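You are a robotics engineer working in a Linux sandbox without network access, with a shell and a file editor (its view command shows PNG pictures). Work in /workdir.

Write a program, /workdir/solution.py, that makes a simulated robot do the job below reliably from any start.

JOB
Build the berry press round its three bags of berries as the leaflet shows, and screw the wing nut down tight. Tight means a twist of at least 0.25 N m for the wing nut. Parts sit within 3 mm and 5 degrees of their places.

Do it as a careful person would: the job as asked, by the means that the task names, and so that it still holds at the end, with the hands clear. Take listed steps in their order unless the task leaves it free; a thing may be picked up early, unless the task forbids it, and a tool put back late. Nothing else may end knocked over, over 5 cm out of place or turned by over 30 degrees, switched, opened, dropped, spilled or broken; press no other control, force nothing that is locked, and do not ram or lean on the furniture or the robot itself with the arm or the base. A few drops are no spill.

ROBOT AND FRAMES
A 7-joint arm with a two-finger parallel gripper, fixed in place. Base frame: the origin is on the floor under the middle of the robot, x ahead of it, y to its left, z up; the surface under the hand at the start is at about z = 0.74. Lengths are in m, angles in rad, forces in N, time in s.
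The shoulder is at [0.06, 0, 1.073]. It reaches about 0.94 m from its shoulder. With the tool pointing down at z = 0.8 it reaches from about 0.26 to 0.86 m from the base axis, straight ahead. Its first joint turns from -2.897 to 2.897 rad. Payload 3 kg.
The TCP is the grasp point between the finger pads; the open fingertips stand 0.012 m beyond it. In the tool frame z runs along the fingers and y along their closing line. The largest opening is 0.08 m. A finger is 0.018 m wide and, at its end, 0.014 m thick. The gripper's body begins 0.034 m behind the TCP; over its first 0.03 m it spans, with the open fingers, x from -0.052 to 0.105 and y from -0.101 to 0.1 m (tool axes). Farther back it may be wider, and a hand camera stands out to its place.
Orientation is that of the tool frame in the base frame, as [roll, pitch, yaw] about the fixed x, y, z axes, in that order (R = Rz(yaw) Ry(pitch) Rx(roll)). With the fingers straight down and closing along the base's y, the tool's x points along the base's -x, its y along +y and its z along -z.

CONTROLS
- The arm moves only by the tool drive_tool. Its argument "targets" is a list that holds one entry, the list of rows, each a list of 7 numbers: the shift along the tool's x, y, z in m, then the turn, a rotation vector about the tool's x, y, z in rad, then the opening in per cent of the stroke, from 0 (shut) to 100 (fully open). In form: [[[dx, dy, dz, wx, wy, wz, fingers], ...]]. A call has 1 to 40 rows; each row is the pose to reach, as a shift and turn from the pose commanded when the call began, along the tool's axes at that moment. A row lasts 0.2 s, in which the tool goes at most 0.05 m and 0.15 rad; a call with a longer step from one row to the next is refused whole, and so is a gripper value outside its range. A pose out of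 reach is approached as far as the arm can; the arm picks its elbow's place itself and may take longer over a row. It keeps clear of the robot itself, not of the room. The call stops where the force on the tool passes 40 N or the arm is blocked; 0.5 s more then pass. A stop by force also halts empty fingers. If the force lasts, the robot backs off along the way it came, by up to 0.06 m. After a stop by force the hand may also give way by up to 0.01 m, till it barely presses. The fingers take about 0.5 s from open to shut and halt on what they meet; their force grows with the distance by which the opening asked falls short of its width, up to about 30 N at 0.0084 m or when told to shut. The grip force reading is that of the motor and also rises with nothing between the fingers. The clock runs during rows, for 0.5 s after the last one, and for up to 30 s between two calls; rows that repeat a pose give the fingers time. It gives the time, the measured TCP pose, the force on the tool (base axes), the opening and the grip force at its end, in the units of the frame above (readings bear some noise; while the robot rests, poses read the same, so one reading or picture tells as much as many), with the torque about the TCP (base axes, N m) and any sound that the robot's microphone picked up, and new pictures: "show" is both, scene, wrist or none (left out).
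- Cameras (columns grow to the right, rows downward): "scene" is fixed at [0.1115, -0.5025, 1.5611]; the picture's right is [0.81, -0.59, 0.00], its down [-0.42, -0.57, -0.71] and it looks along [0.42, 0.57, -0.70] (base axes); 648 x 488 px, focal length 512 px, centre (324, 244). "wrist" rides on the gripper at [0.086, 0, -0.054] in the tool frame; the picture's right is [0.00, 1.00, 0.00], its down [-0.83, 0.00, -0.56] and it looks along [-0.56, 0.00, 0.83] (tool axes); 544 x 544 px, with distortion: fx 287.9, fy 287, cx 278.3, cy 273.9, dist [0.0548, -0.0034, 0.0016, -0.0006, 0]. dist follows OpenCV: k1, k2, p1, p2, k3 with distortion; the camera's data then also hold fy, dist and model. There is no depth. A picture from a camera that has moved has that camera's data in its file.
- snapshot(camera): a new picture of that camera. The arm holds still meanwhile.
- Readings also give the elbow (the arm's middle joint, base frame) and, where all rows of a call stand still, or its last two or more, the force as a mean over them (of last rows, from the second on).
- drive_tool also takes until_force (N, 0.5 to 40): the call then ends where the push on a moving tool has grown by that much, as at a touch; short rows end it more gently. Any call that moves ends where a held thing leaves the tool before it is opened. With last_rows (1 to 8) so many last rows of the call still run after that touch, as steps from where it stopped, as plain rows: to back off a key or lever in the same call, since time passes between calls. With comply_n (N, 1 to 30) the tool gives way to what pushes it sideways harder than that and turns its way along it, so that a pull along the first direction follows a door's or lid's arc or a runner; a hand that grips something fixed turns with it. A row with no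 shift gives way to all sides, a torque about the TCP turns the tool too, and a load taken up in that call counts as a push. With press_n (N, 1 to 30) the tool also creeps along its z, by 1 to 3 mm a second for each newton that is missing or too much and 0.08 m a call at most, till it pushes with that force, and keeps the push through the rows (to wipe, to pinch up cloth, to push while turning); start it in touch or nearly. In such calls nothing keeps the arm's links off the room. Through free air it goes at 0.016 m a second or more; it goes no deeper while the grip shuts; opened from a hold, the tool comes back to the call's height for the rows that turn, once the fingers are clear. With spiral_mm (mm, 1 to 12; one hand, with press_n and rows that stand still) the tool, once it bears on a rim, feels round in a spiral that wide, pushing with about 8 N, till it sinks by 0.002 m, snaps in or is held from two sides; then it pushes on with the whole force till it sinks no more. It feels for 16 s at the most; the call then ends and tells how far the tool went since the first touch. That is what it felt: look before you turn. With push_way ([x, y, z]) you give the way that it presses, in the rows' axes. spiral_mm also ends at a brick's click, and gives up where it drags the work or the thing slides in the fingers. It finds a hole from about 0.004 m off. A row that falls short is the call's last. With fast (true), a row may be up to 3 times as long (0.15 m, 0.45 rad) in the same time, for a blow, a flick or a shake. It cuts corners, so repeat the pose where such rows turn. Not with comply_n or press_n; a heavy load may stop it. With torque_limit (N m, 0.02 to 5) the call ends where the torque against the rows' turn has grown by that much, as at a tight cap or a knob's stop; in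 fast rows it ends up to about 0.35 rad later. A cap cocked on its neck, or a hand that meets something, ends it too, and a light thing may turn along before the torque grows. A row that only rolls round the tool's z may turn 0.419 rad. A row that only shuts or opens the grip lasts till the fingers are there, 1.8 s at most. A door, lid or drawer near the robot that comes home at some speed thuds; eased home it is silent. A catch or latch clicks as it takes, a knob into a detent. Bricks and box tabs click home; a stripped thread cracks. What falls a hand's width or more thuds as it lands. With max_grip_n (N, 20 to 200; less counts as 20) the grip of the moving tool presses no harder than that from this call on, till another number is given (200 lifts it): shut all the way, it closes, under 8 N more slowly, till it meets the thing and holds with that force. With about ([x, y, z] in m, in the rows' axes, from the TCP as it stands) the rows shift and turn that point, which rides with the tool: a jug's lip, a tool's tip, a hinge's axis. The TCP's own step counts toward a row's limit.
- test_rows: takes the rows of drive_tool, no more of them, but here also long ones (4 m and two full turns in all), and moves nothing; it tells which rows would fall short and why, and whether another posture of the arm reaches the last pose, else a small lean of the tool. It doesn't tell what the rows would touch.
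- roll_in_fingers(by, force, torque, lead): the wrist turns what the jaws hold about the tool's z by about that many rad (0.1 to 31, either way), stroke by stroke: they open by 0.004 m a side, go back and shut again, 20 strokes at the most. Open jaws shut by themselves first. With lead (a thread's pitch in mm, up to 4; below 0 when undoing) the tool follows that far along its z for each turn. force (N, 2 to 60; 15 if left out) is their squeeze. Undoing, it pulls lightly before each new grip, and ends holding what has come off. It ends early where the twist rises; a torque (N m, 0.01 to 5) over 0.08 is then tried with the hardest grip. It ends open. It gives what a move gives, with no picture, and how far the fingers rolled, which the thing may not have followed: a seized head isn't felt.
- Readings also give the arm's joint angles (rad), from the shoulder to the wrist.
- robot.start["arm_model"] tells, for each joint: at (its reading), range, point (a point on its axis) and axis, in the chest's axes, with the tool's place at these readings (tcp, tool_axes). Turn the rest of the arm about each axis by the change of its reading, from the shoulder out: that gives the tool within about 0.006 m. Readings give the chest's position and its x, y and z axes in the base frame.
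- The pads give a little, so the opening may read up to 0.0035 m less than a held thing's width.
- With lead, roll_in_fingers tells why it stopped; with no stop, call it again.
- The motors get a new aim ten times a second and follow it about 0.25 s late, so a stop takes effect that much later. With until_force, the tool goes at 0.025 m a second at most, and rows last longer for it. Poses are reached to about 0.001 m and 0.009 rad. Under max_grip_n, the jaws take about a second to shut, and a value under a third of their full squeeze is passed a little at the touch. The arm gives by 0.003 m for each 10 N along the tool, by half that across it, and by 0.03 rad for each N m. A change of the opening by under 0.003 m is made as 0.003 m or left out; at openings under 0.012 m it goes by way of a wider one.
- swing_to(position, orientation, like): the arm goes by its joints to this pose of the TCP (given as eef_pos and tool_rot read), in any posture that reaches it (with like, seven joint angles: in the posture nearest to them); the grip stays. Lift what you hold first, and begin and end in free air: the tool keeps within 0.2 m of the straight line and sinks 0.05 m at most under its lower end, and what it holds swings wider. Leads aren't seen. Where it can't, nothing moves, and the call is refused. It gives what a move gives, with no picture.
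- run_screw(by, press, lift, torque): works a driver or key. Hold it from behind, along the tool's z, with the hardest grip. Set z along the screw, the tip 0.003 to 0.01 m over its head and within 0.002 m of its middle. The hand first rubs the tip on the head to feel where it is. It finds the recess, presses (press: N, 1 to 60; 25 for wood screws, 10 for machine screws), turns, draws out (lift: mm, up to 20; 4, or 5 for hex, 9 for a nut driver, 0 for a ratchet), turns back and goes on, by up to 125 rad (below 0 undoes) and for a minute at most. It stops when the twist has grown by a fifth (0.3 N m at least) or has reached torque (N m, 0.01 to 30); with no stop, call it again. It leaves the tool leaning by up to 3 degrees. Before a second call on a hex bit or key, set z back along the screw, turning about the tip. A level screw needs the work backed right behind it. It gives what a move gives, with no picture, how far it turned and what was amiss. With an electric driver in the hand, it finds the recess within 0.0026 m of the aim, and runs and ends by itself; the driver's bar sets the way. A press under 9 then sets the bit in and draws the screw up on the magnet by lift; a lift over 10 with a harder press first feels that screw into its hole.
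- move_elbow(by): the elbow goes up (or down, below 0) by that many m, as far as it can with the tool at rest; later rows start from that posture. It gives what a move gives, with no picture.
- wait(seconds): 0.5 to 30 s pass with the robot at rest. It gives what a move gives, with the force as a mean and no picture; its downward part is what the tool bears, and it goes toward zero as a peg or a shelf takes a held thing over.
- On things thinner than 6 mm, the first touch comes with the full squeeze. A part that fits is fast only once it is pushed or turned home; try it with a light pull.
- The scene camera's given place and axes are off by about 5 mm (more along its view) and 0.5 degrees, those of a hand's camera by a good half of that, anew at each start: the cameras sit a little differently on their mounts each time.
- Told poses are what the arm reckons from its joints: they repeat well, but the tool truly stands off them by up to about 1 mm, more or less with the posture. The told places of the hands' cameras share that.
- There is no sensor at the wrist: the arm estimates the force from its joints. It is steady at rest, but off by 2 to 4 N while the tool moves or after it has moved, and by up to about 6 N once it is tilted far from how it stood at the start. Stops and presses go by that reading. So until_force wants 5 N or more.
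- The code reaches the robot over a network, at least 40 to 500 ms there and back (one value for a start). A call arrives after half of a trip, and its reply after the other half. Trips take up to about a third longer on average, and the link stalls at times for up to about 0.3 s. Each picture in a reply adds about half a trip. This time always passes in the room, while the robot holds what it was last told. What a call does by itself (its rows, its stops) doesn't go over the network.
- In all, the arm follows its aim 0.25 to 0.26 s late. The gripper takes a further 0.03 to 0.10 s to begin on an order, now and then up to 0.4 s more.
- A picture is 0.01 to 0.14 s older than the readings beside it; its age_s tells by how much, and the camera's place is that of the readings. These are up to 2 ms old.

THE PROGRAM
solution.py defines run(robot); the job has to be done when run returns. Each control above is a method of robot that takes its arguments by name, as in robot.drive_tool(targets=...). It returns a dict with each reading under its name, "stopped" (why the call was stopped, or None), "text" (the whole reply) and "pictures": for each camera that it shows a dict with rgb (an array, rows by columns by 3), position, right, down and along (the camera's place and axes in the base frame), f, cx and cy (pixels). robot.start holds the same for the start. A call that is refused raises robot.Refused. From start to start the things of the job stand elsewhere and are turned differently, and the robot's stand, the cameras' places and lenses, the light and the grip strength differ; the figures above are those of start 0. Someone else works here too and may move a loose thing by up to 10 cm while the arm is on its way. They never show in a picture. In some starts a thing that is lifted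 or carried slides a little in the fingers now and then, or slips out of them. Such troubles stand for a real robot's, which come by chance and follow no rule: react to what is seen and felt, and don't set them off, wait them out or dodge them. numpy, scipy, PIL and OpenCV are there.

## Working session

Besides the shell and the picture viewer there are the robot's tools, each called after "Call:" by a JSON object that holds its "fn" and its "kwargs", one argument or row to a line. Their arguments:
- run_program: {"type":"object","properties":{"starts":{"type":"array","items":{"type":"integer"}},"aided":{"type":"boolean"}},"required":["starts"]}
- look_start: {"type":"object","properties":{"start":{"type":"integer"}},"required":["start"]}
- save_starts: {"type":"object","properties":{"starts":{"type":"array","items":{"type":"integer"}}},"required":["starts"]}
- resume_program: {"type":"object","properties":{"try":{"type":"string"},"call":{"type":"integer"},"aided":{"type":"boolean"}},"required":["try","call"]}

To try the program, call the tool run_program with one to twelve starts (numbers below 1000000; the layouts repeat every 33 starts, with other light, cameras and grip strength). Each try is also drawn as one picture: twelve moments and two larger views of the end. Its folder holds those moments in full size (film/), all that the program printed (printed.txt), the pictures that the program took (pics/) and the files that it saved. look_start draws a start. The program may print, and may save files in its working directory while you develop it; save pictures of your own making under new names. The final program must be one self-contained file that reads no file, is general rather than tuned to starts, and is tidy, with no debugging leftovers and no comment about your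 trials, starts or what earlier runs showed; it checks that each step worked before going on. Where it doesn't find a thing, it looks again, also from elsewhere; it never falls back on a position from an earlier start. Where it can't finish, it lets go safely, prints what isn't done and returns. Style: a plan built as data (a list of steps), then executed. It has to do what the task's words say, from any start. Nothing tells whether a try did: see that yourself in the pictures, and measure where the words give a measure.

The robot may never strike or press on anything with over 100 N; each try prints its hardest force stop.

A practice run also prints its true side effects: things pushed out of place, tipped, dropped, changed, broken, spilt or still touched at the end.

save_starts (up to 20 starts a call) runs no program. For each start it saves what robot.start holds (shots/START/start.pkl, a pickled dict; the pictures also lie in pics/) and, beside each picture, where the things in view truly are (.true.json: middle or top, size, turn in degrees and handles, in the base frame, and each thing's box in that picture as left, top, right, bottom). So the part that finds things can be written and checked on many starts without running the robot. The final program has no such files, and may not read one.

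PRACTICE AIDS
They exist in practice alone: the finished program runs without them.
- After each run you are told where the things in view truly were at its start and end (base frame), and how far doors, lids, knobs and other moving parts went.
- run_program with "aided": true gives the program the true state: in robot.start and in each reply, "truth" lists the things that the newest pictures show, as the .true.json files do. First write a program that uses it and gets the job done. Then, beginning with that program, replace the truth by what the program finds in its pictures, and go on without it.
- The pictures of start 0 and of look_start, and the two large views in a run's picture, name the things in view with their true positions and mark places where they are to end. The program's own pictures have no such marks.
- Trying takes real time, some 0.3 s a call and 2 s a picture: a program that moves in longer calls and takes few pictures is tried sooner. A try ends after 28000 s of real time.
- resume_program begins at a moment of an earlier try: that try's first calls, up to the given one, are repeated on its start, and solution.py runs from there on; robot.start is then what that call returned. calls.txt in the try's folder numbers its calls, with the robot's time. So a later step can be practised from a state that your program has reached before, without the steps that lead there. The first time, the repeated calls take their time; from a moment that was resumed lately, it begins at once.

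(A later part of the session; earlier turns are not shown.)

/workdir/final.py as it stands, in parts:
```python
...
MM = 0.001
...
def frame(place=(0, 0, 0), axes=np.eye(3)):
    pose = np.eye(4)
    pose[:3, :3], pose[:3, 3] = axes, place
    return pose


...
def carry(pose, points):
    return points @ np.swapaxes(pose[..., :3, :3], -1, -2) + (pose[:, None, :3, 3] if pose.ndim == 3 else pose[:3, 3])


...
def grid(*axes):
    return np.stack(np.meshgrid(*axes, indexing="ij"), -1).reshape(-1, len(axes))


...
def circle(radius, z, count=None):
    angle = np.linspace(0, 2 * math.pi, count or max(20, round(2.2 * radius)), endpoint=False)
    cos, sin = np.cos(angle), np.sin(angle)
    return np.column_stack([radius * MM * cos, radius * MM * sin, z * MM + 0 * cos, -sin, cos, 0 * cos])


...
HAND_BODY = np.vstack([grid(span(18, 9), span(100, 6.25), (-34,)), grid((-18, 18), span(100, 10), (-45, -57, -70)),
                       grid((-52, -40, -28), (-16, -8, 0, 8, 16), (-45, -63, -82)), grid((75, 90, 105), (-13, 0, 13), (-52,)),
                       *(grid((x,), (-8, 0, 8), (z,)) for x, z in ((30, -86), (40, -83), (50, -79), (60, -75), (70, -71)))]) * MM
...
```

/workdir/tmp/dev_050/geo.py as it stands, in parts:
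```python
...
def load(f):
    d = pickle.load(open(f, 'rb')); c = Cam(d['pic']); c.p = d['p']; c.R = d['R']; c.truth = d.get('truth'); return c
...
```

```bash
cd /workdir; cat dev/p3_view.py; cat dev/dbg.py; cat tmp/stress.py; cat tmp/base.py; cat tmp/ev.py; cat tmp/lg.sh
```

```text
# ---------------------------------------------------------------- pictures

PAINTS = {  # by the logarithms of red over green and blue over green
    "red": lambda r, b: (r + b > 0.15) & (b < 0.08),
    "purple": lambda r, b: (r > 0.15) & (b > -0.1),
    "wood": lambda r, b: (r - b > 0.17) & (b < -0.03) & (b > -0.85),
    "brass": lambda r, b: (r < 0.5) & (b < -0.06),
    "iron": lambda r, b: (abs(r) < 0.25) & (abs(b) < 0.2),
    "slate": lambda r, b: r - b < 0.1,
}


def sample(image, uv):
    uv = np.clip(uv, -9, 9999).astype(np.float32)
    flat = uv.reshape(-1, 2)
    flat = np.vstack([flat, np.zeros((512 - len(flat) % 512, 2), np.float32)]).reshape(-1, 512, 2)
    out = cv2.remap(image, flat, None, cv2.INTER_LINEAR).reshape(flat.shape[0] * 512, -1)[:uv.size // 2]
    return out.reshape(uv.shape[:-1] + image.shape[2:])


def edge_field(tone, blur):
    """Per pixel, the doubled angle of the colour gradient, scaled to at most 1 by its strength."""
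    tone = cv2.GaussianBlur(tone, (0, 0), blur)
    gx, gy = (cv2.Sobel(tone, cv2.CV_32F, *order, scale=blur / 8) for order in ((1, 0), (0, 1)))
    xx, yy, xy = (gx * gx).sum(2), (gy * gy).sum(2), (gx * gy).sum(2)
    return np.dstack([xx - yy, 2 * xy]) / (xx + yy + 0.035 ** 2)[..., None]


def doubled(way):
    """What edge_field shows across an edge that runs this way."""
    x, y = way[..., 0], way[..., 1]
    return np.stack([y * y - x * x, -2 * x * y], -1) / (x * x + y * y + 1e-18)[..., None]


class View:
    """One wrist picture, with the pose of the hand that took it."""

    def __init__(self, picture, hand, mount, gap):
        self.rgb, self.hand, self.mount = picture["rgb"], hand, mount
        self.focal = np.array([picture["f"], picture.get("fy", picture["f"])], float)
        self.centre = np.array([picture["cx"], picture["cy"]], float)
        self.dist = picture.get("dist", [0.0] * 5)
        self.tone = np.log(self.rgb.astype(np.float32) + 20)
        self.free = np.zeros(self.rgb.shape[:2], np.float32)
        self.free[4:-4, 4:-4] = 1
        half = gap / 2 / MM
        pad = grid((-9.5, 9.5), (half, half + 14.5), (-6, 12.5))
        link = np.vstack([grid((-10, 10), (half + 1, half + 15), (-3,)), grid((-11, 11), (half + 7, half + 29), (-28, -38))])
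        body = grid((-10, 19), (-90, 0, 90), (-34, -45))
        for part, side in itertools.product((pad, link, body), (1, -1)):
            corners = self.project(carry(hand, part * [MM, side * MM, MM]))
            cv2.fillConvexPoly(self.free, cv2.convexHull(np.clip(corners, -2000, 2000).astype(np.int32)), 0)
        self.sharp, self.soft = (edge_field(self.tone, blur) * self.free[..., None] for blur in (0.9, 2.2))

    @property
    def eye(self):
        return (self.hand @ self.mount)[:3, 3]

    def project(self, points, mount=None):
        camera = self.hand @ (self.mount if mount is None else mount)
        local = (points - camera[:3, 3]) @ camera[:3, :3]
        depth = np.maximum(local[..., 2], 1e-3)
        x, y = np.clip(local[..., 0] / depth, -2, 2), np.clip(local[..., 1] / depth, -2, 2)
        k1, k2, p1, p2, k3 = self.dist
        r = x * x + y * y
        gain = 1 + r * (k1 + r * (k2 + r * k3))
        return np.stack([x * gain + 2 * p1 * x * y + p2 * (r + 2 * x * x),
                         y * gain + 2 * p2 * x * y + p1 * (r + 2 * y * y)], -1) * self.focal + self.centre

    def shows(self, points, things):
        """Which points are in the picture and not behind the hand or one of the things."""
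        seen = sample(self.free, self.project(points)) > 0.9
        for shape, pose in things:
            back = inverse(pose)
            eye, local = carry(back, self.eye), carry(back, points)
            for solid in shape.solids:
                seen &= ~solid.hides(eye, local, 0.3 * MM)
        return seen

    def edges(self, shape, pose, others):
        edges = shape.edges_from(carry(inverse(pose), self.eye))
        return edges[self.shows(carry(pose, edges[:, :3]), [(shape, pose), *others])]

    def painted(self, shape, pose, others):
        """Whether the picture has the shape's colour where the shape would be."""
        if shape.paint is None:
            return True
        spots = carry(pose, shape.spots + 0.2 * MM * UP)
        spots = spots[self.shows(spots, [(shape, pose), *others])]
        if not len(spots):
            return False
        red, green, blue = sample(self.tone, self.project(spots)).T
        glare = np.minimum(red, blue) > math.log(245)
        return np.mean(PAINTS[shape.paint](red - green, blue - green) | glare) >= 0.4

    def trace(self, edges, poses):
        uv = self.project(carry(poses, edges[:, :3]))
        return uv, self.project(carry(poses, edges[:, :3] + 1e-4 * edges[:, 3:])) - uv

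    def scores(self, edges, poses, field):
        uv, way = self.trace(edges, poses)
        return (sample(field, uv) * doubled(way)).sum(-1).sum(-1) / max(len(edges), 1)

    def snap(self, edges, pose, reach):
        """Moves each edge point across its edge to the nearest strong step in colour."""
        uv, way = self.trace(edges, pose)
        way /= np.linalg.norm(way, axis=1)[:, None] + 1e-12
        normal = way[:, ::-1] * [1, -1]
        offsets = span(reach + 1.5, 0.5)
        across = uv[:, None] + offsets[None, :, None] * normal[:, None]
        profile = sum(sample(self.tone, across + k * way[:, None]) for k in (-1.2, 0, 1.2)) / 3
        slope = np.linalg.norm(profile[:, 4:] + profile[:, 3:-1] - profile[:, 1:-3] - profile[:, :-4], axis=2) / 3
        offsets = offsets[3:-3]
        before, here, after = slope[:, :-2], slope[:, 1:-1], slope[:, 2:]
        merit = np.where((here > before) & (here >= after), np.sqrt(here) * np.exp(-0.5 * (offsets / reach) ** 2), 0)
        pick = np.arange(len(uv)), merit.argmax(1)
        bend = np.minimum(before[pick] - 2 * here[pick] + after[pick], -1e-9)
        offset = offsets[pick[1]] + 0.25 * np.clip((before[pick] - after[pick]) / bend, -2, 2)
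        weight = np.clip((here[pick] - 0.02) / 0.06, 0, 1) * (merit[pick] > 0)
        return uv + offset[:, None] * normal, normal, weight


def descend(misfit, weight, start, sigma, slack):
    """Robust least squares with a prior: the parameters are near 0, by sigma."""
    values = start.copy()
    for _ in range(3):
        error = misfit(values)
        slopes = np.column_stack([(misfit(values + 1e-5 * unit) - error) / 1e-5 for unit in np.eye(len(values))])
        for _ in range(4):
            trust = weight / (1 + (error / slack) ** 2)
            change = -np.linalg.solve(slopes.T @ (slopes * trust[:, None]) + np.diag(sigma ** -2.0),
                                      slopes.T @ (error * trust) + values * sigma ** -2.0)
            values, error = values + change, error + slopes @ change
        if np.abs(change).max() < 1e-3:
            break
    return values


def refine(views, shape, pose, others, sigma, pivot=None, start=None, reaches=(3.0, 2.0, 1.5)):
    """Fits the shape to the pictures; it may move by about sigma along and round the pivot's axes."""
    pivot = frame(pose[:3, 3]) if pivot is None else pivot
    local = inverse(pivot) @ pose
    values = np.zeros(6) if start is None else start
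    for reach in reaches:
        now = pivot @ step_of(values) @ local
        seen = [(view, view.edges(shape, now, others)) for view in views]
        if min(len(edges) for _, edges in seen) < 12:
            return pose, 0.0
        found, normal, weight = map(np.concatenate, zip(*(view.snap(edges, now, reach) for view, edges in seen)))

        def misfit(six):
            moved = pivot @ step_of(six) @ local
            return ((np.vstack([view.project(carry(moved, edges[:, :3])) for view, edges in seen]) - found) * normal).sum(1)

        values = descend(misfit, weight, values, np.array(sigma), reach / 3)
    pose = pivot @ step_of(values) @ local
    return pose, float(np.mean([view.scores(edges, pose, view.sharp) for view, edges in seen]))




# ======== development only
import pickle as _pk, traceback as _tb, time as _tm
_RESUME=None
_STOP=None
_ALL=[]; _LOG=[]; _N=[0]; _JOB=[None]
def _xy(p): return '(%.1f %.1f %.1f y%.1f t%.1f)'%(*(p[:3,3]*1000),yaw_of(p)/DEG,math.acos(min(1,abs(p[2,2])))/DEG)
def _log(*a):
    j=_JOB[0]; _LOG.append('[%d %.0fs] '%(_N[0],j.arm.reading['clock'] if j else 0)+' '.join(str(x) for x in a))
class _Rob:
    def __init__(s,r): s.r=r; s.start=r.start; s.Refused=r.Refused
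    def __getattr__(s,k):
        f=getattr(s.r,k)
        def g(**kw):
            o=f(**kw); _N[0]+=1
            snd=[l for l in o['text'].split('\n') if 'sound' in l or 'hear' in l]
            if o['stopped'] or snd or k not in('drive_tool','snapshot'): _log('  stop',{a:b for a,b in kw.items() if a!='targets'},o.get('eef_pos'),'F',o.get('wrist_force'),'T',o.get('wrist_torque'),'gap',o.get('finger_gap'),(o['stopped'] or '')[:220].replace('the force on the tool changed by as much as was asked','touch'),snd or '')
            s.truth=o.get('truth')
            if k!='snapshot':
                a=_JOB[0].arm.aim if _JOB[0] else None; r=kw.get('targets',[[[0]*7]])[0]
                _ALL.append('%d %.1f %s n%d last%s %s -> %s rpy%s F%s T%s gap %.4f J%s %s'%(_N[0],o['clock'],k,len(r),np.round(np.array(r[-1])*[1000,1000,1000,1/DEG,1/DEG,1/DEG,1],1).tolist(),{a:b for a,b in kw.items() if a!='targets'},np.round(np.array(o['eef_pos'])*1000,1).tolist(),np.round([wrapped(o['tool_rot'][0]-math.pi)/DEG,o['tool_rot'][1]/DEG,wrapped(o['tool_rot'][2]-math.pi)/DEG],1).tolist(),o['wrist_force'],o['wrist_torque'],o['finger_gap'],np.round(o['joint angles'],2).tolist(),(o['stopped'] or '')[:60]+(' SHORT' if 'out of reach' in o['text'] else '')))
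            return o
        return g
_V=[]
_X=FALLEN+(LAID_OUT,TOPPLED,LAID_BLOCK,LAID_NUT,*ON_SIDE,ON_WINGS)
def _nm(p): return p.shape.name+(str(_X.index(p)) if p in _X else '')
_look=Arm.look
def _look2(s):
    v=_look(s); j=_JOB[0]; v.n=_N[0]
    T=lambda L:[(_nm(t.part),t.pose.copy()) for t in L]
    _V.append(dict(n=_N[0],hand=v.hand,mount=v.mount,gap=s.gap,pan=j.pan,table=TABLE,trays=list(j.trays),more=dict(holders=[(s.name,p) for s,p in j.holders],leads=list(j.leads)),loose=T(j.loose),built=T(j.built),held=T([j.held] if j.held else []),truth=s.robot.truth))
    return v
Arm.look=_look2
_track=track
def track(view,shape,pose,others,offsets,sigma,pivot=None):
    p,s=_track(view,shape,pose,others,offsets,sigma,pivot)
    pv=frame(pose[:3,3]) if pivot is None else pivot; d=inverse(pv)@p@inverse(pose)@pv
    _log('  track',shape.name,'held' if pivot is not None else '','%.2f'%s,'n',len(view.edges(shape,p,others)),np.round(d[:3,3]*1000,1),np.round(Rotation.from_matrix(d[:3,:3]).as_rotvec()/DEG,1))
    return p,s
def _wrap(name,after):
    f=getattr(Job,name)
    def g(s,*a,**k):
        r=f(s,*a,**k); after(s,r,*a); return r
    setattr(Job,name,g)
_wrap('take_stock',lambda s,r,*a:_log('stock',r,'pan',_xy(s.pan),'trays',[_xy(t) for t in s.trays],[_nm(t.part)+'(%.0f %.0f %.0f)'%tuple(t.pose[:3,3]*1000) for t in s.loose]))
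_tri=triangulate
def triangulate(views,shape,pose,others):
    s,p=_tri(views,shape,pose,others); _log('  tri',shape.name,'%.2f'%s,_xy(p)); return s,p
_wrap('close_look',lambda s,r,t,h:_log('  close',r,t.part.shape.name,_xy(t.pose),'hand',_xy(s.arm.pose)))
_ann=anneal
def anneal(views,shape,pose,others):
    s,p=_ann(views,shape,pose,others); _log('  anneal','%.2f'%s,_xy(pose),'->',_xy(p)); return s,p
_wrap('ring_score',lambda s,r,b:_log('  ring %.2f'%r,_xy(b)))
_wrap('look_down_on',lambda s,r,t:_log('  down',r,_nm(t.part),_xy(t.pose)))
_wrap('set_down',lambda s,r:_log('stood',_xy(s.loose[-1].pose)))
_wrap('tip_over',lambda s,r,t,g:_log('tipped',_nm(t.part),_xy(t.pose)))
_wrap('slide_tray',lambda s,r,t,d:_log('slide',_xy(t),d))
_wrap('find_tray',lambda s,r,t:_log('tray',_xy(r)))
_wrap('find_pan',lambda s,r:_log('!find_pan',_xy(s.pan)))
_wrap('tap_home',lambda s,r,t:_log('tap',r,_xy(t)))
_wrap('holds_twist',lambda s,r:_log('twist',r,s.arm.reading['wrist_torque']))
_wrap('insert',lambda s,r,*a:_log('  in',_xy(inverse(s.pan@r)@s.arm.pose@s.held.pose),'F',s.arm.reading['wrist_force']))
_wrap('watch_held',lambda s,r,v:_log('  held',_xy(s.held.pose)))
_co=carry_out
_print=print
_EV=[]
def print(*a): _log('!!',*a); _EV.append(_LOG[-1][:170])
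def carry_out(job,name,action,args):
    _JOB[0]=job; _log('STEP',name); r=_co(job,name,action,args)
    if action is Job.calibrate: _log('mount',np.round(job.arm.mount[:3,3]*1000,1),'pan',_xy(job.pan))
    return r
_DROP=None    # (chance per carry by name, most drops)
_drive=Arm.drive; _D=dict(rng=None,thing=None,left=None,count=0)
def _drive2(s,poses,**o):
    j=_JOB[0]
    if _DROP and j and j.held and not o and s.opening==0.0:
        if _D['rng'] is None: _D['rng']=np.random.default_rng(int(abs(j.pan[0,3])*1e7))
        r=_D['rng']
        if _D['thing'] is not j.held:
            _D['thing']=j.held; _D['left']=None
            if j.held.part in PARTS and _D['count']<_DROP[1] and s.pose[2,3]<0.875 and r.random()<_DROP[0].get(j.held.part.shape.name,0):
                u=r.random(); _D['left']=r.uniform(0.003,0.025) if u<0.25 else r.uniform(0.025,0.135) if u<0.92 else r.uniform(0.135,0.33)
        if _D['left'] is not None:
            at=s.aim
            for k,p in enumerate(poses):
                d=np.linalg.norm(p[:3,3]-at[:3,3])
                if d>=_D['left']:
                    _drive(s,list(poses[:k])+[between(at,p,_D['left']/d)]); _D['left']=None; _D['count']+=1
                    s.opening=j.held.part.width+0.005; _drive(s,[s.aim]*2); s.jaws(0.0)
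                    print('DROP',j.held.part.shape.name,'up %.0f aside %.0f'%((s.pose[2,3]-(j.taken_from@inverse(j.held.pose))[2,3])/MM,apart(s.pose@j.held.pose,j.taken_from)/MM))
                    return _drive(s,poses[k:]) if s.gap>j.held.part.width-5*MM else 'dropped'
                _D['left']-=d; at=p
    return _drive(s,poses,**o)
Arm.drive=_drive2
_run=run
def run(robot):
    t=_tm.process_time()
    try:
        rob=_Rob(robot)
        if _RESUME:
            st,step,call=_pk.loads(_RESUME); _N[0]=call
            rob.start={**rob.wait(seconds=0.5),'pictures':rob.snapshot(camera='wrist')['pictures']}
            while not PLAN[0][0].startswith(step): PLAN.pop(0)
            init=Job.__init__
            def init2(j,r):
                init(j,r); P={_nm(p):p for p in PARTS+_X}; T=lambda L:[Thing(P[n],p) for n,p in L]
                j.arm.mount,j.pan,_,j.trays,j.loose,j.built=st['mount'] if 'mount' in st else j.arm.mount@st['delta'],st['pan'],st['table'],st['trays'],T(st['loose']),T(st['built'])
                j.held=(T(st['held'])+[None])[0]; j.arm.opening=0.0 if j.held else j.arm.gap
                m=st.get('more',{}); j.leads=m.get('leads',[m['dropped_at']] if m.get('dropped_at') is not None else []); j.holders=[(SLOT,p) for p in m.get('slots',[])]+[({'slot':SLOT,'pedestal':PEDESTAL}[n],p) for n,p in m.get('holders',[])]
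            Job.__init__=init2
        while _STOP and any(p[0].startswith(_STOP) for p in PLAN): PLAN.pop()
        _run(rob)
    except Exception: _EV.append(_tb.format_exc()[-700:]); _log(_tb.format_exc())
    open('all.txt','w').write('\n'.join(_ALL)+'\n'); open('log.txt','w').write('\n'.join(_LOG)+'\n'); _pk.dump(_V,open('views.pkl','wb'))
    _print('\n'.join(_EV[-6:])); _print('cpu %.0f'%(_tm.process_time()-t))
_DROP=(dict(bag=0.22,stave=0.22,hoop=0.4,board=0.4,block=0.4,washer=0.4,nut=0.4),8); _STOP="screw the"
exec(open('/workdir/tmp/ov.py').read().split("if __name__")[0])
def xy(p): return '(%.1f %.1f %.1f y%.1f t%.1f)'%(*(p[:3,3]*1000),yaw_of(p)/DEG,math.acos(min(1,abs(p[2,2])))/DEG)
def states(run): return pickle.load(open(glob.glob('/workdir/runs/%s*'%run)[0]+'/views.pkl','rb'))
import sys,glob,re,itertools
for d in sorted(glob.glob('/workdir/runs/%s_start*'%sys.argv[1]),key=lambda d:int(d.split('start')[-1])):
    out=[]
    for l in open(d+'/log.txt'):
        m=re.match(r'\[(\d+) \d+s\] !! (.*)',l)
        if m:
            t=m.group(2)
            if 'slipped' in t and out and out[-1][1].startswith('DROP'): continue
            t=t if t.startswith('DROP') else 'NOT DONE' if t.startswith('Not done') else t.split(': ',1)[-1]
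            for a,b in (('is not where it was seen','?'),('the ',''),('is to be seen','seen'),('up ','^'),(' aside ','>'),('press is built and wing nut is tight.','OK'),(' out of fingers',''),('does not','not')): t=t.replace(a,b)
            out.append((m.group(1),t[:44]))
        if 'Traceback' in l: out.append(('','CRASH'))
    g=[(k,list(v)) for k,v in itertools.groupby(out,key=lambda o:o[1])]
    print(d.split('start')[-1]+':','; '.join('%s %s%s'%(v[0][0],k,' x%d'%len(v) if len(v)>1 else '') for k,v in g))
#!/bin/sh
# lg.sh run from to [all]
d=$(ls -d /workdir/runs/$1*|head -1)
if [ "$4" = all ]; then awk -v a=$2 -v b=$3 '$1>=a&&$1<=b' $d/all.txt | sed 's/drive_tool//; s/, /,/g; s/ {} / /; s/\.0,/,/g; s/ J\[[^]]*\]//' | cut -c1-200
else awk -v a=$2 -v b=$3 '{n=substr($1,2)+0} n>=a&&n<=b' $d/log.txt | sed 's/stopped in row/row/; s/; the commanded.*//; s/  */ /g' | cut -c1-${W:-190}; fi
```

```bash
cd /workdir; python tmp/ev.py 055; cat tmp/ov.py; cat dev/res.py; cat dev/mk.sh; cat dev/ed.py
```

```text
1: 25 bag ?; 75 DROP bag ^85>1; 103 DROP bag ^59>1; 114 DROP bag ^86>0; 207 DROP stave ^37>1; 405 DROP board ^13>1; 419 DROP board ^27>1; 429 DROP board ^8>1; 447 DROP block ^19>1; 500 The OK
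2: 118 stave slipped; 148 DROP stave ^121>0; 264 DROP stave ^104>0; 341 fingers missed stave; 357 hand cannot get at stave; 395 stave ? x4; 598 no stave seen; 676 DROP hoop ^47>1; 757 DROP nut ^101>0; 765 nut ?; 814 The OK
3: 91 DROP bag ^24>1; 154 DROP stave ^22>1; 203 DROP stave ^164>44; 303 fingers missed stave; 339 DROP stave ^59>1; 353 fingers missed stave x3; 397 stave ?; 444 hand cannot get at fallen stave x4; 569 no stave seen; 581 hand cannot get at fallen stave x2; 621 no stave seen; 633 hand cannot get at fallen stave x2; 673 no stave seen x2; 702 NOT DONE
4: 26 bag ?; 77 DROP bag ^10>0; 107 arm was stopped: stopped in row 9: force on  x7; 128 arm was stopped: stopped in row 10: force on; 131 arm was stopped: stopped in row 9: force on ; 136 NOT DONE
5: 44 DROP bag ^23>2; 73 DROP bag ^49>0; 171 DROP stave ^100>0; 206 stave ?; 282 DROP stave ^179>62; 333 stave ?; 375 fingers missed stave x9; 510 NOT DONE
6: 91 DROP bag ^20>2; 141 DROP stave ^75>0; 272 DROP stave ^121>0; 336 stave ?; 356 fallen stave slipped; 410 hoop slipped; 437 DROP board ^122>0; 463 DROP block ^81>1; 474 DROP block ^99>0; 500 DROP washer ^72>0; 530 DROP nut ^91>0; 538 nut ?; 590 The OK
7: 30 DROP bag ^59>0; 148 DROP stave ^24>0; 292 DROP hoop ^33>0; 366 DROP washer ^83>1; 392 DROP nut ^25>0; 409 The OK
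8: 28 fingers missed bag; 74 bag ?; 91 DROP bag ^9>0; 132 DROP stave ^14>0; 268 DROP stave ^6>1; 356 DROP washer ^54>0; 366 DROP washer ^24>0; 377 DROP washer ^100>0; 388 DROP washer ^59>0; 401 DROP washer ^43>0; 434 The OK
9: 29 DROP bag ^66>1; 119 DROP stave ^80>1; 168 DROP stave ^31>1; 325 DROP hoop ^10>0; 373 DROP block ^93>1; 424 The OK
10: 67 DROP bag ^123>0; 78 DROP bag ^117>1; 247 DROP stave ^35>1; 356 DROP washer ^33>0; 392 The OK
11: 25 bag ?; 80 DROP bag ^106>1; 125 DROP stave ^22>0; 136 DROP stave ^80>0; 148 DROP stave ^212>98; 215 DROP stave ^74>1; 366 stave ?; 394 no stave seen; 406 hand cannot get at fallen stave; 436 no stave seen; 448 hand cannot get at fallen stave; 476 no stave seen; 488 hand cannot get at fallen stave; 516 no stave seen; 528 hand cannot get at fallen stave; 558 no stave seen; 559 NOT DONE
12: 94 DROP stave ^6>1; 132 DROP stave ^21>1; 142 DROP stave ^19>0; 230 DROP stave ^91>1; 244 DROP stave ^126>1; 344 stave ?; 364 fingers missed fallen stave; 365 arm was stopped: stopped in row 7: force on ; 395 no stave seen; 408 arm was stopped: stopped in row 20: force on; 436 no stave seen; 449 arm was stopped: stopped in row 25: force on; 477 no stave seen x3; 534 NOT DONE
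# ov.py run out n1 n2 ... : overlays of the job's belief on pictures
import sys,glob,pickle,json
sys.path.insert(0,'/workdir')
exec(open('/workdir/final.py').read())
SH={p.shape.name:p.shape for p in PARTS}; SH.update({p.shape.name+str(i):p.shape for i,p in enumerate(FALLEN+(LAID_OUT,TOPPLED,LAID_BLOCK,LAID_NUT,*ON_SIDE,ON_WINGS))})
def load(run,n):
    d=glob.glob('/workdir/runs/%s*'%run)[0]
    V=pickle.load(open(d+'/views.pkl','rb')); pics=sorted(glob.glob(d+'/pics/*_wrist.png'),key=lambda f:int(f.split('/')[-1].split('_')[0]))
    off=len(pics)-len(V); i=[v['n'] for v in V].index(n); st=V[i]; f=pics[i+off]
    pic=json.load(open(f[:-3]+'json')); pic['rgb']=cv2.imread(f)[...,::-1].copy()
    return View(pic,st['hand'],st['mount'],st['gap']),st
def things(st):
    T=[]
    if st['pan'] is not None: T=[(PAN,st['pan'])]+[(SH[n],st['pan']@p) for n,p in st['built']]
    return T+[(TRAY,t) for t in st['trays']]+[(SH[n],p) for n,p in st['loose']]+[(SH[n],st['hand']@p) for n,p in st['held']]
def draw(v,T,k=2,col=(0,255,0),im=None,others=None):
    if im is None: im=cv2.resize(v.rgb[...,::-1],None,fx=k,fy=k,interpolation=cv2.INTER_CUBIC)
    for i,(s,p) in enumerate(T):
        e=v.edges(s,p,T[:i]+T[i+1:] if others is None else others)
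        for u in v.project(carry(p,e[:,:3])): cv2.circle(im,tuple(np.round((u+.5)*k-.5).astype(int)),1,col,-1)
    return im
def sheet(ims,out,cols=2,scale=1.0):
    while len(ims)%cols: ims.append(ims[0]*0)
    im=np.vstack([np.hstack(ims[i:i+cols]) for i in range(0,len(ims),cols)])
    cv2.imwrite(out,cv2.resize(im,None,fx=scale,fy=scale,interpolation=cv2.INTER_AREA))
if __name__=='__main__':
    ims=[]
    for n in sys.argv[3:]:
        raw=n.endswith('r'); v,st=load(sys.argv[1],int(n.rstrip('r'))); im=draw(v,[] if raw else things(st)); cv2.putText(im,n,(10,40),0,1.3,(255,0,0),3); ims.append(im)
    sheet(ims,sys.argv[2],2 if len(ims)<5 else 3,0.7 if len(ims)<5 else 0.5)
# usage: res.py run view_n step_prefix  -> solution.py resumes with the state saved at that view
import sys,pickle,glob,subprocess
subprocess.run(['/workdir/dev/mk.sh'])
d=glob.glob('/workdir/runs/%s*'%sys.argv[1])[0]; n=int(sys.argv[2])
V=pickle.load(open(d+'/views.pkl','rb')); st=[v for v in V if v['n']<=n][-1]; st.pop('truth',None)
s=open('/workdir/solution.py').read().replace('_RESUME=None','_RESUME=%r'%pickle.dumps((st,sys.argv[3],n)))
open('/workdir/solution.py','w').write(s); print(d,'state of view',st['n'],'held',[h[0] for h in st['held']],'built',len(st['built']),'loose',len(st['loose']))
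#!/bin/sh
cd /workdir; cat dev/p[1-9]_*.py > final.py
if [ "$1" = final ]; then cp final.py solution.py; else cat final.py dev/dbg.py > solution.py; fi
python -c "import solution" && python -m pyflakes final.py 2>/dev/null; rm -rf __pycache__
def sub(f,*pairs):
    f='/workdir/dev/'+f; s=open(f).read()
    for a,b in pairs:
        assert s.count(a)==1,(f,a,s.count(a)); s=s.replace(a,b)
    open(f,'w').write(s)
def cut(f,start,end,new):
    f='/workdir/dev/'+f; s=open(f).read(); assert s.count(start)==1,(start,s.count(start)); a=s.index(start); b=s.index(end,a+1) if end else len(s)
    open(f,'w').write(s[:a]+new+s[b:])
```

```bash
cd /workdir; W=200 tmp/lg.sh 055_start12 340 420; nproc
```

```text
[344 713s] tri stave 0.21 (600.4 569.6 741.8 y0.4 t6.7)
[344 713s] tri stave 0.21 (600.6 578.8 741.2 y2.3 t1.9)
[344 713s] close False stave (613.1 498.7 744.0 y178.8 t0.0) hand (609.4 495.7 967.8 y-117.8 t0.3)
[344 713s] !! stand stave 10 in its socket: the stave is not where it was seen
[350 730s] anneal 0.81 (708.4 248.9 743.0 y62.4 t0.0) -> (701.6 252.9 753.9 y70.9 t12.0)
[350 730s] anneal 0.47 (573.6 241.9 759.0 y-0.4 t0.0) -> (567.0 239.8 746.7 y-0.3 t2.4)
[350 730s] anneal 0.58 (609.8 244.4 759.0 y3.0 t0.0) -> (607.2 237.2 745.6 y-0.4 t8.9)
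[350 730s] anneal 0.81 (705.5 266.0 759.0 y67.3 t0.0) -> (701.6 252.9 753.9 y70.9 t12.0)
[350 730s] anneal 0.80 (700.8 244.8 743.0 y68.6 t0.0) -> (701.6 252.9 753.9 y70.9 t12.0)
[350 730s] anneal 0.50 (617.8 251.1 759.0 y-1.1 t0.0) -> (616.1 240.4 744.1 y0.9 t2.0)
[350 730s] anneal 0.40 (608.6 251.4 759.0 y-0.9 t0.0) -> (610.4 239.3 740.5 y3.6 t7.9)
[350 730s] anneal 0.80 (693.6 255.9 759.0 y64.5 t0.0) -> (701.6 252.9 753.9 y70.9 t12.0)
[350 730s] anneal 0.54 (562.4 245.0 759.0 y177.2 t0.0) -> (563.6 243.9 759.1 y175.8 t11.7)
[350 730s] anneal 0.58 (697.6 251.8 744.0 y55.9 t0.0) -> (696.0 257.4 724.5 y69.6 t13.2)
[350 730s] anneal 0.42 (536.4 242.3 759.0 y179.5 t0.0) -> (532.1 240.2 747.0 y178.6 t4.6)
[350 730s] anneal 0.37 (414.1 389.7 759.0 y89.7 t0.0) -> (412.4 403.5 732.3 y91.2 t2.5)
[350 730s] anneal 0.63 (691.4 259.8 744.0 y45.9 t0.0) -> (708.7 252.0 732.3 y69.2 t37.7)
[350 730s] anneal 0.62 (675.2 270.7 744.0 y67.0 t0.0) -> (695.6 258.1 727.1 y69.5 t15.1)
[356 773s] stock True pan (553.5 81.2 740.0 y2.1 t0.0) trays ['(575.1 -251.3 740.0 y-6.6 t0.0)', '(599.9 400.3 740.0 y-0.8 t0.0)'] ['fallen stave0(702 253 754)', 'hoop(649 -215 744)', 'washer(556 -345
[360 789s] anneal 0.90 (701.6 252.9 753.9 y70.9 t12.0) -> (700.8 253.1 753.0 y70.9 t12.2)
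[360 789s] close True fallen stave (700.8 253.1 753.0 y70.9 t12.2) hand (696.0 228.9 833.4 y-109.1 t19.3)
[362 793s] stop {'until_force': 10} [0.6936, 0.2285, 0.7893] F [0.9, -0.1, 1.9] T [0.14, 0.04, 0.13] gap 0.045 row 7: touch
[364 798s] !! stand stave 10 in its socket: the fingers missed the fallen stave
[365 798s] stop {} [0.6488, 0.2446, 0.8744] F [1.2, -2.8, -1.2] T [0.38, 0.19, 0.06] gap 0.045 row 7: the force on the tool passed its limit at 164 N (the readings are from after the stop)
[365 801s] !! stand stave 10 in its socket: the arm was stopped: row 7: the force on the tool passed its limit at 164 N (the readings are from after the stop)
[371 817s] anneal 0.83 (708.2 248.9 743.0 y62.5 t0.0) -> (701.0 253.0 753.4 y70.6 t12.6)
[371 817s] anneal 0.51 (574.1 241.7 759.0 y-0.5 t0.0) -> (593.6 243.1 756.2 y-0.7 t0.3)
[371 817s] anneal 0.83 (704.8 265.1 759.0 y67.3 t0.0) -> (701.0 252.9 753.3 y70.6 t12.6)
[371 817s] anneal 0.48 (559.7 593.5 759.0 y90.1 t0.0) -> (566.9 605.1 805.6 y90.8 t42.0)
[371 817s] anneal 0.49 (578.7 251.1 759.0 y179.3 t0.0) -> (593.1 241.8 752.0 y-178.6 t7.1)
[371 817s] anneal 0.83 (700.3 245.1 743.0 y68.6 t0.0) -> (701.0 252.9 753.3 y70.6 t12.6)
[371 817s] anneal 0.52 (566.5 239.2 743.0 y-0.3 t0.0) -> (567.3 239.8 744.0 y-0.1 t2.4)
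[371 817s] anneal 0.56 (562.5 245.3 759.0 y177.3 t0.0) -> (563.4 244.2 760.1 y175.8 t12.1)
[371 817s] anneal 0.48 (621.5 250.4 759.0 y-1.0 t0.0) -> (615.1 241.0 743.7 y-1.2 t3.7)
[371 817s] anneal 0.83 (693.9 258.0 759.0 y63.9 t0.0) -> (701.0 253.0 753.4 y70.6 t12.6)
[371 817s] anneal 0.52 (605.4 243.5 759.0 y179.1 t0.0) -> (606.4 243.0 756.6 y179.2 t0.3)
[371 817s] anneal 0.55 (697.6 252.2 744.0 y56.0 t0.0) -> (696.8 260.0 731.3 y68.8 t18.5)
[371 817s] anneal 0.47 (417.1 503.6 759.0 y89.8 t0.0) -> (417.4 504.3 759.8 y88.5 t2.9)
[371 817s] anneal 0.53 (414.4 389.5 759.0 y90.3 t0.0) -> (411.9 391.9 754.1 y89.1 t0.1)
[377 862s] stock False pan (553.5 81.2 740.0 y2.1 t0.0) trays ['(575.2 -252.2 740.0 y-6.6 t0.0)', '(599.9 400.6 740.0 y-0.7 t0.0)'] ['hoop(649 -215 744)', 'block(640 -353 744)', 'washer(555 -348 744)'
[385 894s] stop {'position': [0.46225994500409057, 0.29696285398228855, 1.153], 'orientation': [-3.141592653589793, 2.220446049250313e-16, -2.505662984770497], 'like': [0.6359296688192959, 0.2, 0.0, 1
[395 918s] stock False pan (553.5 81.2 740.0 y2.1 t0.0) trays ['(575.6 -251.5 740.0 y-6.6 t0.0)', '(600.0 400.7 740.0 y-0.9 t0.0)'] ['hoop(649 -215 744)', 'washer(555 -345 752)', 'block(640 -353 744)'
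[395 918s] !! stand stave 10 in its socket: no stave is to be seen
[401 964s] anneal 0.53 (573.4 241.9 759.0 y-0.5 t0.0) -> (570.4 241.4 752.3 y-0.7 t0.1)
[401 964s] anneal 0.83 (708.9 249.1 743.0 y62.2 t0.0) -> (701.2 253.3 753.7 y70.7 t12.5)
[401 964s] anneal 0.50 (575.9 598.3 759.0 y90.3 t0.0) -> (586.7 596.1 815.7 y90.8 t40.9)
[401 964s] anneal 0.83 (700.9 245.0 743.0 y68.2 t0.0) -> (701.2 253.3 753.7 y70.7 t12.5)
[401 964s] anneal 0.51 (566.2 239.4 743.0 y-0.3 t0.0) -> (593.2 241.3 751.4 y1.5 t6.6)
[401 964s] anneal 0.78 (704.8 265.4 759.0 y66.8 t0.0) -> (702.6 252.4 748.5 y70.5 t15.0)
[401 964s] anneal 0.83 (698.6 253.0 759.0 y62.6 t0.0) -> (701.2 253.3 753.7 y70.7 t12.5)
[401 964s] anneal 0.51 (561.9 245.0 759.0 y177.4 t0.0) -> (594.4 241.0 751.3 y179.7 t2.2)
[401 964s] anneal 0.52 (617.0 251.3 759.0 y-0.8 t0.0) -> (615.8 241.0 745.9 y0.8 t1.5)
[401 964s] anneal 0.58 (604.7 243.3 759.0 y179.2 t0.0) -> (607.4 241.4 753.2 y179.4 t0.4)
[401 964s] anneal 0.48 (417.6 503.7 759.0 y89.1 t0.0) -> (416.7 503.6 757.6 y89.5 t2.4)
[401 964s] anneal 0.49 (536.1 242.4 759.0 y179.4 t0.0) -> (532.8 241.3 749.4 y178.5 t4.2)
[401 964s] anneal 0.61 (702.5 258.2 744.0 y56.4 t0.0) -> (696.4 259.8 730.3 y70.3 t17.0)
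[401 964s] anneal 0.61 (697.8 251.7 744.0 y55.9 t0.0) -> (696.4 259.8 730.3 y70.3 t17.0)
[407 1010s] stock True pan (553.5 81.2 740.0 y2.1 t0.0) trays ['(575.1 -251.9 740.0 y-6.6 t0.0)', '(598.5 401.6 740.0 y-0.1 t0.0)'] ['fallen stave0(701 253 754)', 'hoop(649 -215 744)', 'block(640 -352
[408 1010s] stop {} [0.6516, 0.2449, 0.8829] F [0.8, -1.8, 1.0] T [0.33, 0.06, 0.14] gap 0.045 row 20: the force on the tool passed its limit at 71 N (the readings are from after the stop)
[408 1026s] !! stand stave 10 in its socket: the arm was stopped: row 20: the force on the tool passed its limit at 71 N (the readings are from after the stop)
[414 1043s] anneal 0.83 (708.2 249.0 743.0 y62.2 t0.0) -> (701.3 253.3 753.1 y70.7 t12.6)
[414 1043s] anneal 0.53 (561.3 244.1 759.0 y179.2 t0.0) -> (592.9 241.4 752.2 y179.9 t3.0)
[414 1043s] anneal 0.52 (575.8 598.3 759.0 y90.3 t0.0) -> (586.1 616.2 796.4 y71.3 t43.7)
[414 1043s] anneal 0.83 (700.8 245.0 743.0 y68.2 t0.0) -> (701.2 253.3 753.1 y70.7 t12.6)
[414 1043s] anneal 0.83 (705.4 265.6 759.0 y68.2 t0.0) -> (701.3 253.3 753.1 y70.7 t12.6)
[414 1043s] anneal 0.55 (566.3 238.5 743.0 y0.6 t0.0) -> (591.7 241.7 752.4 y2.1 t8.9)
[414 1043s] anneal 0.54 (533.8 242.5 759.0 y179.2 t0.0) -> (559.1 242.8 754.7 y178.1 t2.6)
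[414 1043s] anneal 0.75 (692.4 255.8 759.0 y63.9 t0.0) -> (701.6 252.2 747.1 y71.6 t7.8)
[414 1043s] anneal 0.55 (621.3 251.1 759.0 y-1.0 t0.0) -> (591.7 241.7 752.3 y2.1 t9.0)
[414 1043s] anneal 0.61 (604.5 243.5 759.0 y-0.9 t0.0) -> (606.0 241.6 755.6 y-0.8 t8.5)
[414 1043s] anneal 0.59 (613.3 238.5 743.0 y-0.9 t0.0) -> (614.9 238.5 742.7 y-1.9 t3.8)
[414 1043s] anneal 0.60 (596.7 243.6 759.0 y-0.9 t0.0) -> (597.1 241.8 755.8 y-0.7 t7.9)
[414 1043s] anneal 0.46 (417.3 503.9 759.0 y88.9 t0.0) -> (416.5 503.6 758.0 y89.5 t1.9)
[414 1043s] anneal 0.59 (697.2 252.0 744.0 y55.7 t0.0) -> (697.8 259.4 730.9 y68.9 t19.8)
[420 1088s] stock False pan (553.5 81.2 740.0 y2.1 t0.0) trays ['(574.8 -252.1 740.0 y-6.6 t0.0)', '(597.1 400.6 740.0 y-0.9 t0.0)'] ['hoop(649 -215 744)', 'washer(554 -348 744)', 'block(640 -352 744)
2
```

```bash
cd /workdir; cat > tmp/hm.py <<'E'
exec(open('/workdir/tmp/base.py').read())
pic=json.load(open('start0/pics/000_scene.json')); im=cv2.imread('start0/pics/000_scene.png')
hand=frame([0.4093,0.3217,1.0165],Rotation.from_euler('xyz',[-3.141,0.002,3.141]).as_matrix())
def pr(P):
    d=P-np.array(pic['position']); z=d@np.array(pic['along']); return np.stack([d@np.array(pic['right'])/z,d@np.array(pic['down'])/z],1)*pic['f']+[pic['cx'],pic['cy']]
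c=pr(hand[None,:3,3])[0]; k=7; x0,y0=int(c[0]-90),int(c[1]-80)
x0=max(x0,0);y0=max(y0,0)
crop=cv2.resize(im[y0:y0+110,x0:x0+160],None,fx=k,fy=k,interpolation=cv2.INTER_CUBIC)
for P,col in ((HAND_BODY[-24:],(0,255,0)),(np.vstack([grid([x],(-21,21),[z]) for x,z in ((103,-42),(116,-61),(69,-66),(82,-85))])*MM,(0,0,255))):
    for u in pr(carry(hand,P)): cv2.circle(crop,tuple(np.round((u-[x0,y0]+.5)*k).astype(int)),3,col,-1)
cv2.imwrite('tmp/o.png',crop)
E
python tmp/hm.py; ls runs/055_start12/film
```

```text
00_0s.png
01_51s.png
02_110s.png
03_162s.png
04_258s.png
05_357s.png
06_552s.png
07_765s.png
08_954s.png
09_1173s.png
10_1461s.png
11_1645s.png
```

View /workdir/tmp/o.png

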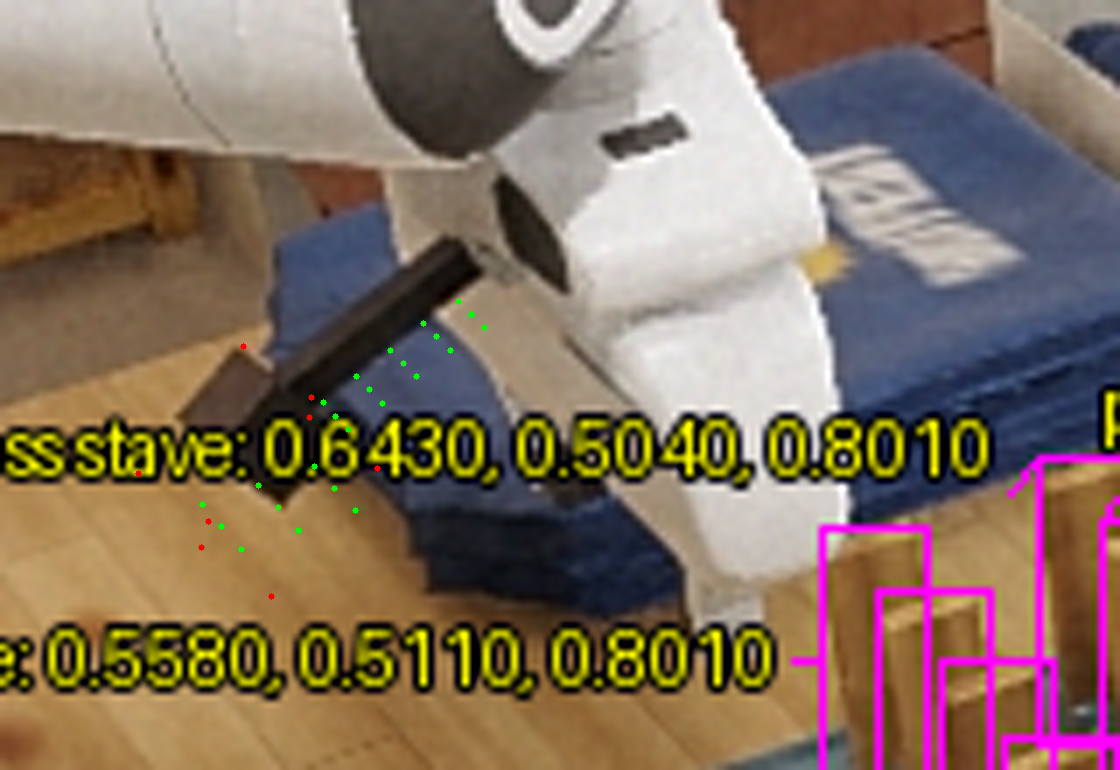

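```bash
cd /workdir; W=170 tmp/lg.sh 055_start11 394 406 | grep -v "anneal 0.[345]"; echo; W=170 tmp/lg.sh 055_start3 290 445 | grep -v "anneal 0.[345]" | grep -v "track\|held" | head -70
```

```text
[394 734s] stock False pan (559.1 156.4 740.0 y-159.1 t0.0) trays ['(564.9 -177.4 740.0 y1.7 t0.0)', '(571.7 473.0 740.0 y2.9 t0.0)'] ['hoop(631 -130 744)', 'washer(558 -
[394 734s] !! stand stave 10 in its socket: no stave is to be seen
[400 778s] anneal 0.74 (485.7 261.5 743.0 y66.6 t0.0) -> (486.3 261.9 741.1 y66.4 t1.5)
[400 778s] anneal 0.74 (489.5 270.3 759.0 y60.0 t0.0) -> (486.3 261.9 741.1 y66.4 t1.4)
[400 778s] anneal 0.28 (601.4 244.1 744.0 y152.7 t0.0) -> (600.7 244.7 745.3 y153.7 t1.6)
[400 778s] anneal 0.23 (568.6 177.6 744.0 y81.5 t0.0) -> (568.4 177.1 744.0 y81.1 t0.5)
[406 821s] stock True pan (559.1 156.4 740.0 y-159.1 t0.0) trays ['(563.6 -177.4 740.0 y1.6 t0.0)', '(571.9 476.3 740.0 y2.9 t0.0)'] ['fallen stave0(486 262 741)', 'hoop(
[406 821s] !! stand stave 10 in its socket: the hand cannot get at the fallen stave

[293 624s] tri stave 0.47 (500.3 545.7 731.1 y8.4 t0.8)
[293 624s] tri stave 0.27 (483.9 556.5 757.0 y8.6 t3.1)
[293 624s] tri stave 0.48 (501.7 545.4 735.9 y8.3 t1.2)
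[293 624s] tri stave 0.41 (497.1 545.8 731.4 y9.2 t2.2)
[297 637s] tri stave 0.33 (485.7 649.1 726.5 y89.1 t0.5)
[297 637s] tri stave 0.36 (490.3 521.3 744.6 y11.7 t0.9)
[297 637s] tri stave 0.43 (485.7 655.5 727.0 y89.1 t2.2)
[297 637s] tri stave 0.34 (490.6 521.3 744.9 y10.4 t0.9)
[297 637s] close True stave (503.6 546.6 744.0 y7.8 t0.0) hand (507.2 549.3 968.3 y-108.8 t0.1)
[303 650s] !! stand stave 7 in its socket: the fingers missed the stave
[307 655s] tri stave 0.79 (412.7 649.0 743.7 y4.0 t0.2)
[307 655s] tri stave 0.78 (412.9 649.1 743.7 y3.9 t0.1)
[307 655s] close True stave (412.9 648.9 744.0 y-176.1 t0.0) hand (406.8 655.7 930.8 y-174.4 t0.1)
[317 673s] in (0.7 0.5 5.9 y0.2 t0.2) F [0.7, 0.2, 1.3]
[320 677s] STEP stand stave 8 in its socket
[328 697s] tri stave 0.76 (496.8 657.1 743.7 y4.4 t0.5)
[328 697s] tri stave 0.19 (415.4 541.3 722.4 y4.3 t2.1)
[328 697s] close True stave (497.7 656.4 744.0 y4.5 t0.0) hand (502.0 599.1 968.0 y-106.0 t0.2)
[332 705s] tri stave 0.86 (497.8 656.6 744.6 y4.8 t0.2)
[332 705s] tri stave 0.41 (492.4 656.0 755.8 y4.9 t3.4)
[332 705s] close True stave (497.8 656.5 744.0 y4.7 t0.0) hand (497.3 655.9 929.6 y4.6 t9.9)
[339 716s] !! DROP stave up 59 aside 1
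[339 716s] !! stand stave 8 in its socket: the stave slipped out of the fingers
[343 720s] tri stave 0.48 (501.0 656.2 756.6 y5.5 t1.4)
[343 720s] tri stave 0.46 (496.2 656.1 757.1 y5.4 t2.9)
[347 730s] tri stave 0.38 (470.1 559.8 737.7 y13.5 t1.4)
[347 730s] tri stave 0.37 (458.7 626.2 737.5 y5.9 t1.4)
[347 730s] close True stave (501.1 656.7 756.5 y4.1 t0.0) hand (498.8 649.7 967.0 y-103.7 t0.1)
[353 744s] !! stand stave 8 in its socket: the fingers missed the stave
[357 749s] tri stave 0.44 (461.5 658.0 741.5 y10.6 t7.1)
[357 749s] tri stave 0.49 (490.8 656.6 752.4 y5.8 t1.3)
[361 758s] tri stave 0.45 (458.9 555.5 742.3 y11.6 t4.8)
[361 758s] tri stave 0.00 (480.1 736.9 740.5 y3.6 t0.0)
[361 758s] close True stave (488.9 656.4 752.5 y7.6 t0.0) hand (499.0 650.2 967.2 y-103.5 t0.1)
[367 773s] !! stand stave 8 in its socket: the fingers missed the stave
[371 778s] tri stave 0.45 (505.8 556.5 733.4 y4.7 t0.8)
[371 778s] tri stave 0.43 (504.6 556.2 742.5 y4.5 t1.4)
[375 786s] tri stave 0.36 (490.9 520.8 741.9 y9.1 t1.6)
[375 786s] tri stave 0.45 (465.5 563.4 753.7 y5.5 t2.9)
[375 786s] close True stave (504.4 556.0 744.0 y6.1 t0.0) hand (503.8 540.0 967.6 y-109.0 t0.3)
[381 798s] !! stand stave 8 in its socket: the fingers missed the stave
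[385 807s] tri stave 0.45 (476.8 659.1 760.3 y7.3 t3.2)
[385 807s] tri stave 0.48 (486.3 660.0 760.0 y6.9 t1.4)
[385 807s] tri stave 0.60 (453.3 651.1 715.9 y3.6 t1.0)
[389 818s] tri stave 0.36 (457.8 624.7 742.5 y6.8 t1.1)
[389 818s] tri stave 0.35 (460.6 559.3 740.4 y5.2 t2.4)
[389 818s] tri stave 0.40 (464.2 559.6 730.4 y-179.6 t1.4)
[389 818s] tri stave 0.37 (457.8 624.6 742.6 y6.7 t1.1)
[389 818s] close True stave (452.7 651.2 744.0 y2.1 t0.0) hand (490.5 649.8 976.0 y-103.1 t0.3)
[393 826s] tri stave 0.28 (448.2 652.1 760.4 y4.5 t1.7)
[393 826s] tri stave 0.26 (428.5 655.3 748.4 y4.2 t0.5)
[397 839s] tri stave 0.34 (472.1 557.1 751.0 y11.6 t0.9)
[397 839s] tri stave 0.22 (448.8 618.6 747.5 y5.4 t1.0)
[397 839s] close False stave (452.7 651.2 744.0 y2.1 t0.0) hand (454.4 644.3 967.4 y-101.2 t0.1)
[397 839s] !! stand stave 8 in its socket: the stave is not where it was seen
[403 856s] anneal 0.90 (431.3 550.2 744.0 y5.0 t0.0) -> (432.0 550.5 745.2 y5.3 t2.4)
[403 856s] anneal 0.76 (423.7 649.9 744.0 y5.5 t0.0) -> (422.8 650.0 743.1 y6.2 t2.6)
[403 856s] anneal 0.90 (526.7 538.7 743.0 y10.1 t0.0) -> (528.0 541.4 758.2 y9.3 t46.8)
[403 856s] anneal 0.90 (445.5 551.2 744.0 y4.9 t0.0) -> (432.0 550.5 745.2 y5.3 t2.4)
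[403 856s] anneal 0.90 (421.5 550.0 744.0 y4.8 t0.0) -> (432.0 550.5 745.2 y5.3 t2.4)
[403 856s] anneal 0.88 (523.5 548.5 744.0 y9.3 t0.0) -> (529.8 526.1 749.3 y9.6 t43.3)
[403 856s] anneal 0.90 (431.5 560.6 744.0 y173.9 t0.0) -> (432.0 550.5 745.2 y-174.7 t2.4)
[403 856s] anneal 0.90 (516.6 536.8 743.0 y10.3 t0.0) -> (528.0 541.4 758.2 y9.3 t46.8)
[403 856s] anneal 0.76 (431.7 554.0 743.0 y4.4 t0.0) -> (432.3 547.9 762.6 y4.9 t82.5)
[403 856s] anneal 0.00 (570.4 754.7 759.0 y89.9 t0.0) -> (570.4 754.7 759.0 y89.9 t0.0)
[403 856s] anneal 0.65 (444.2 560.1 759.0 y4.9 t0.0) -> (454.8 558.9 763.5 y5.1 t86.6)
[403 856s] anneal 0.90 (503.1 534.5 743.0 y10.4 t0.0) -> (528.0 541.4 758.2 y9.3 t46.8)
[409 899s] stock True pan (584.3 253.5 740.0 y-19.6 t0.0) trays ['(558.6 -66.5 740.0 y-2.6 t0.0)', '(493.9 555.7 740.0 y5.4 t0.0)'] ['fallen stave1(432 551 745)', 'fallen
[413 918s] anneal 0.90 (432.0 550.5 745.2 y5.3 t2.4) -> (430.9 551.1 744.1 y5.1 t1.9)
[413 918s] close True fallen stave (431.8 550.2 744.0 y4.9 t0.0) hand (384.5 545.6 843.6 y-174.7 t2.5)
```

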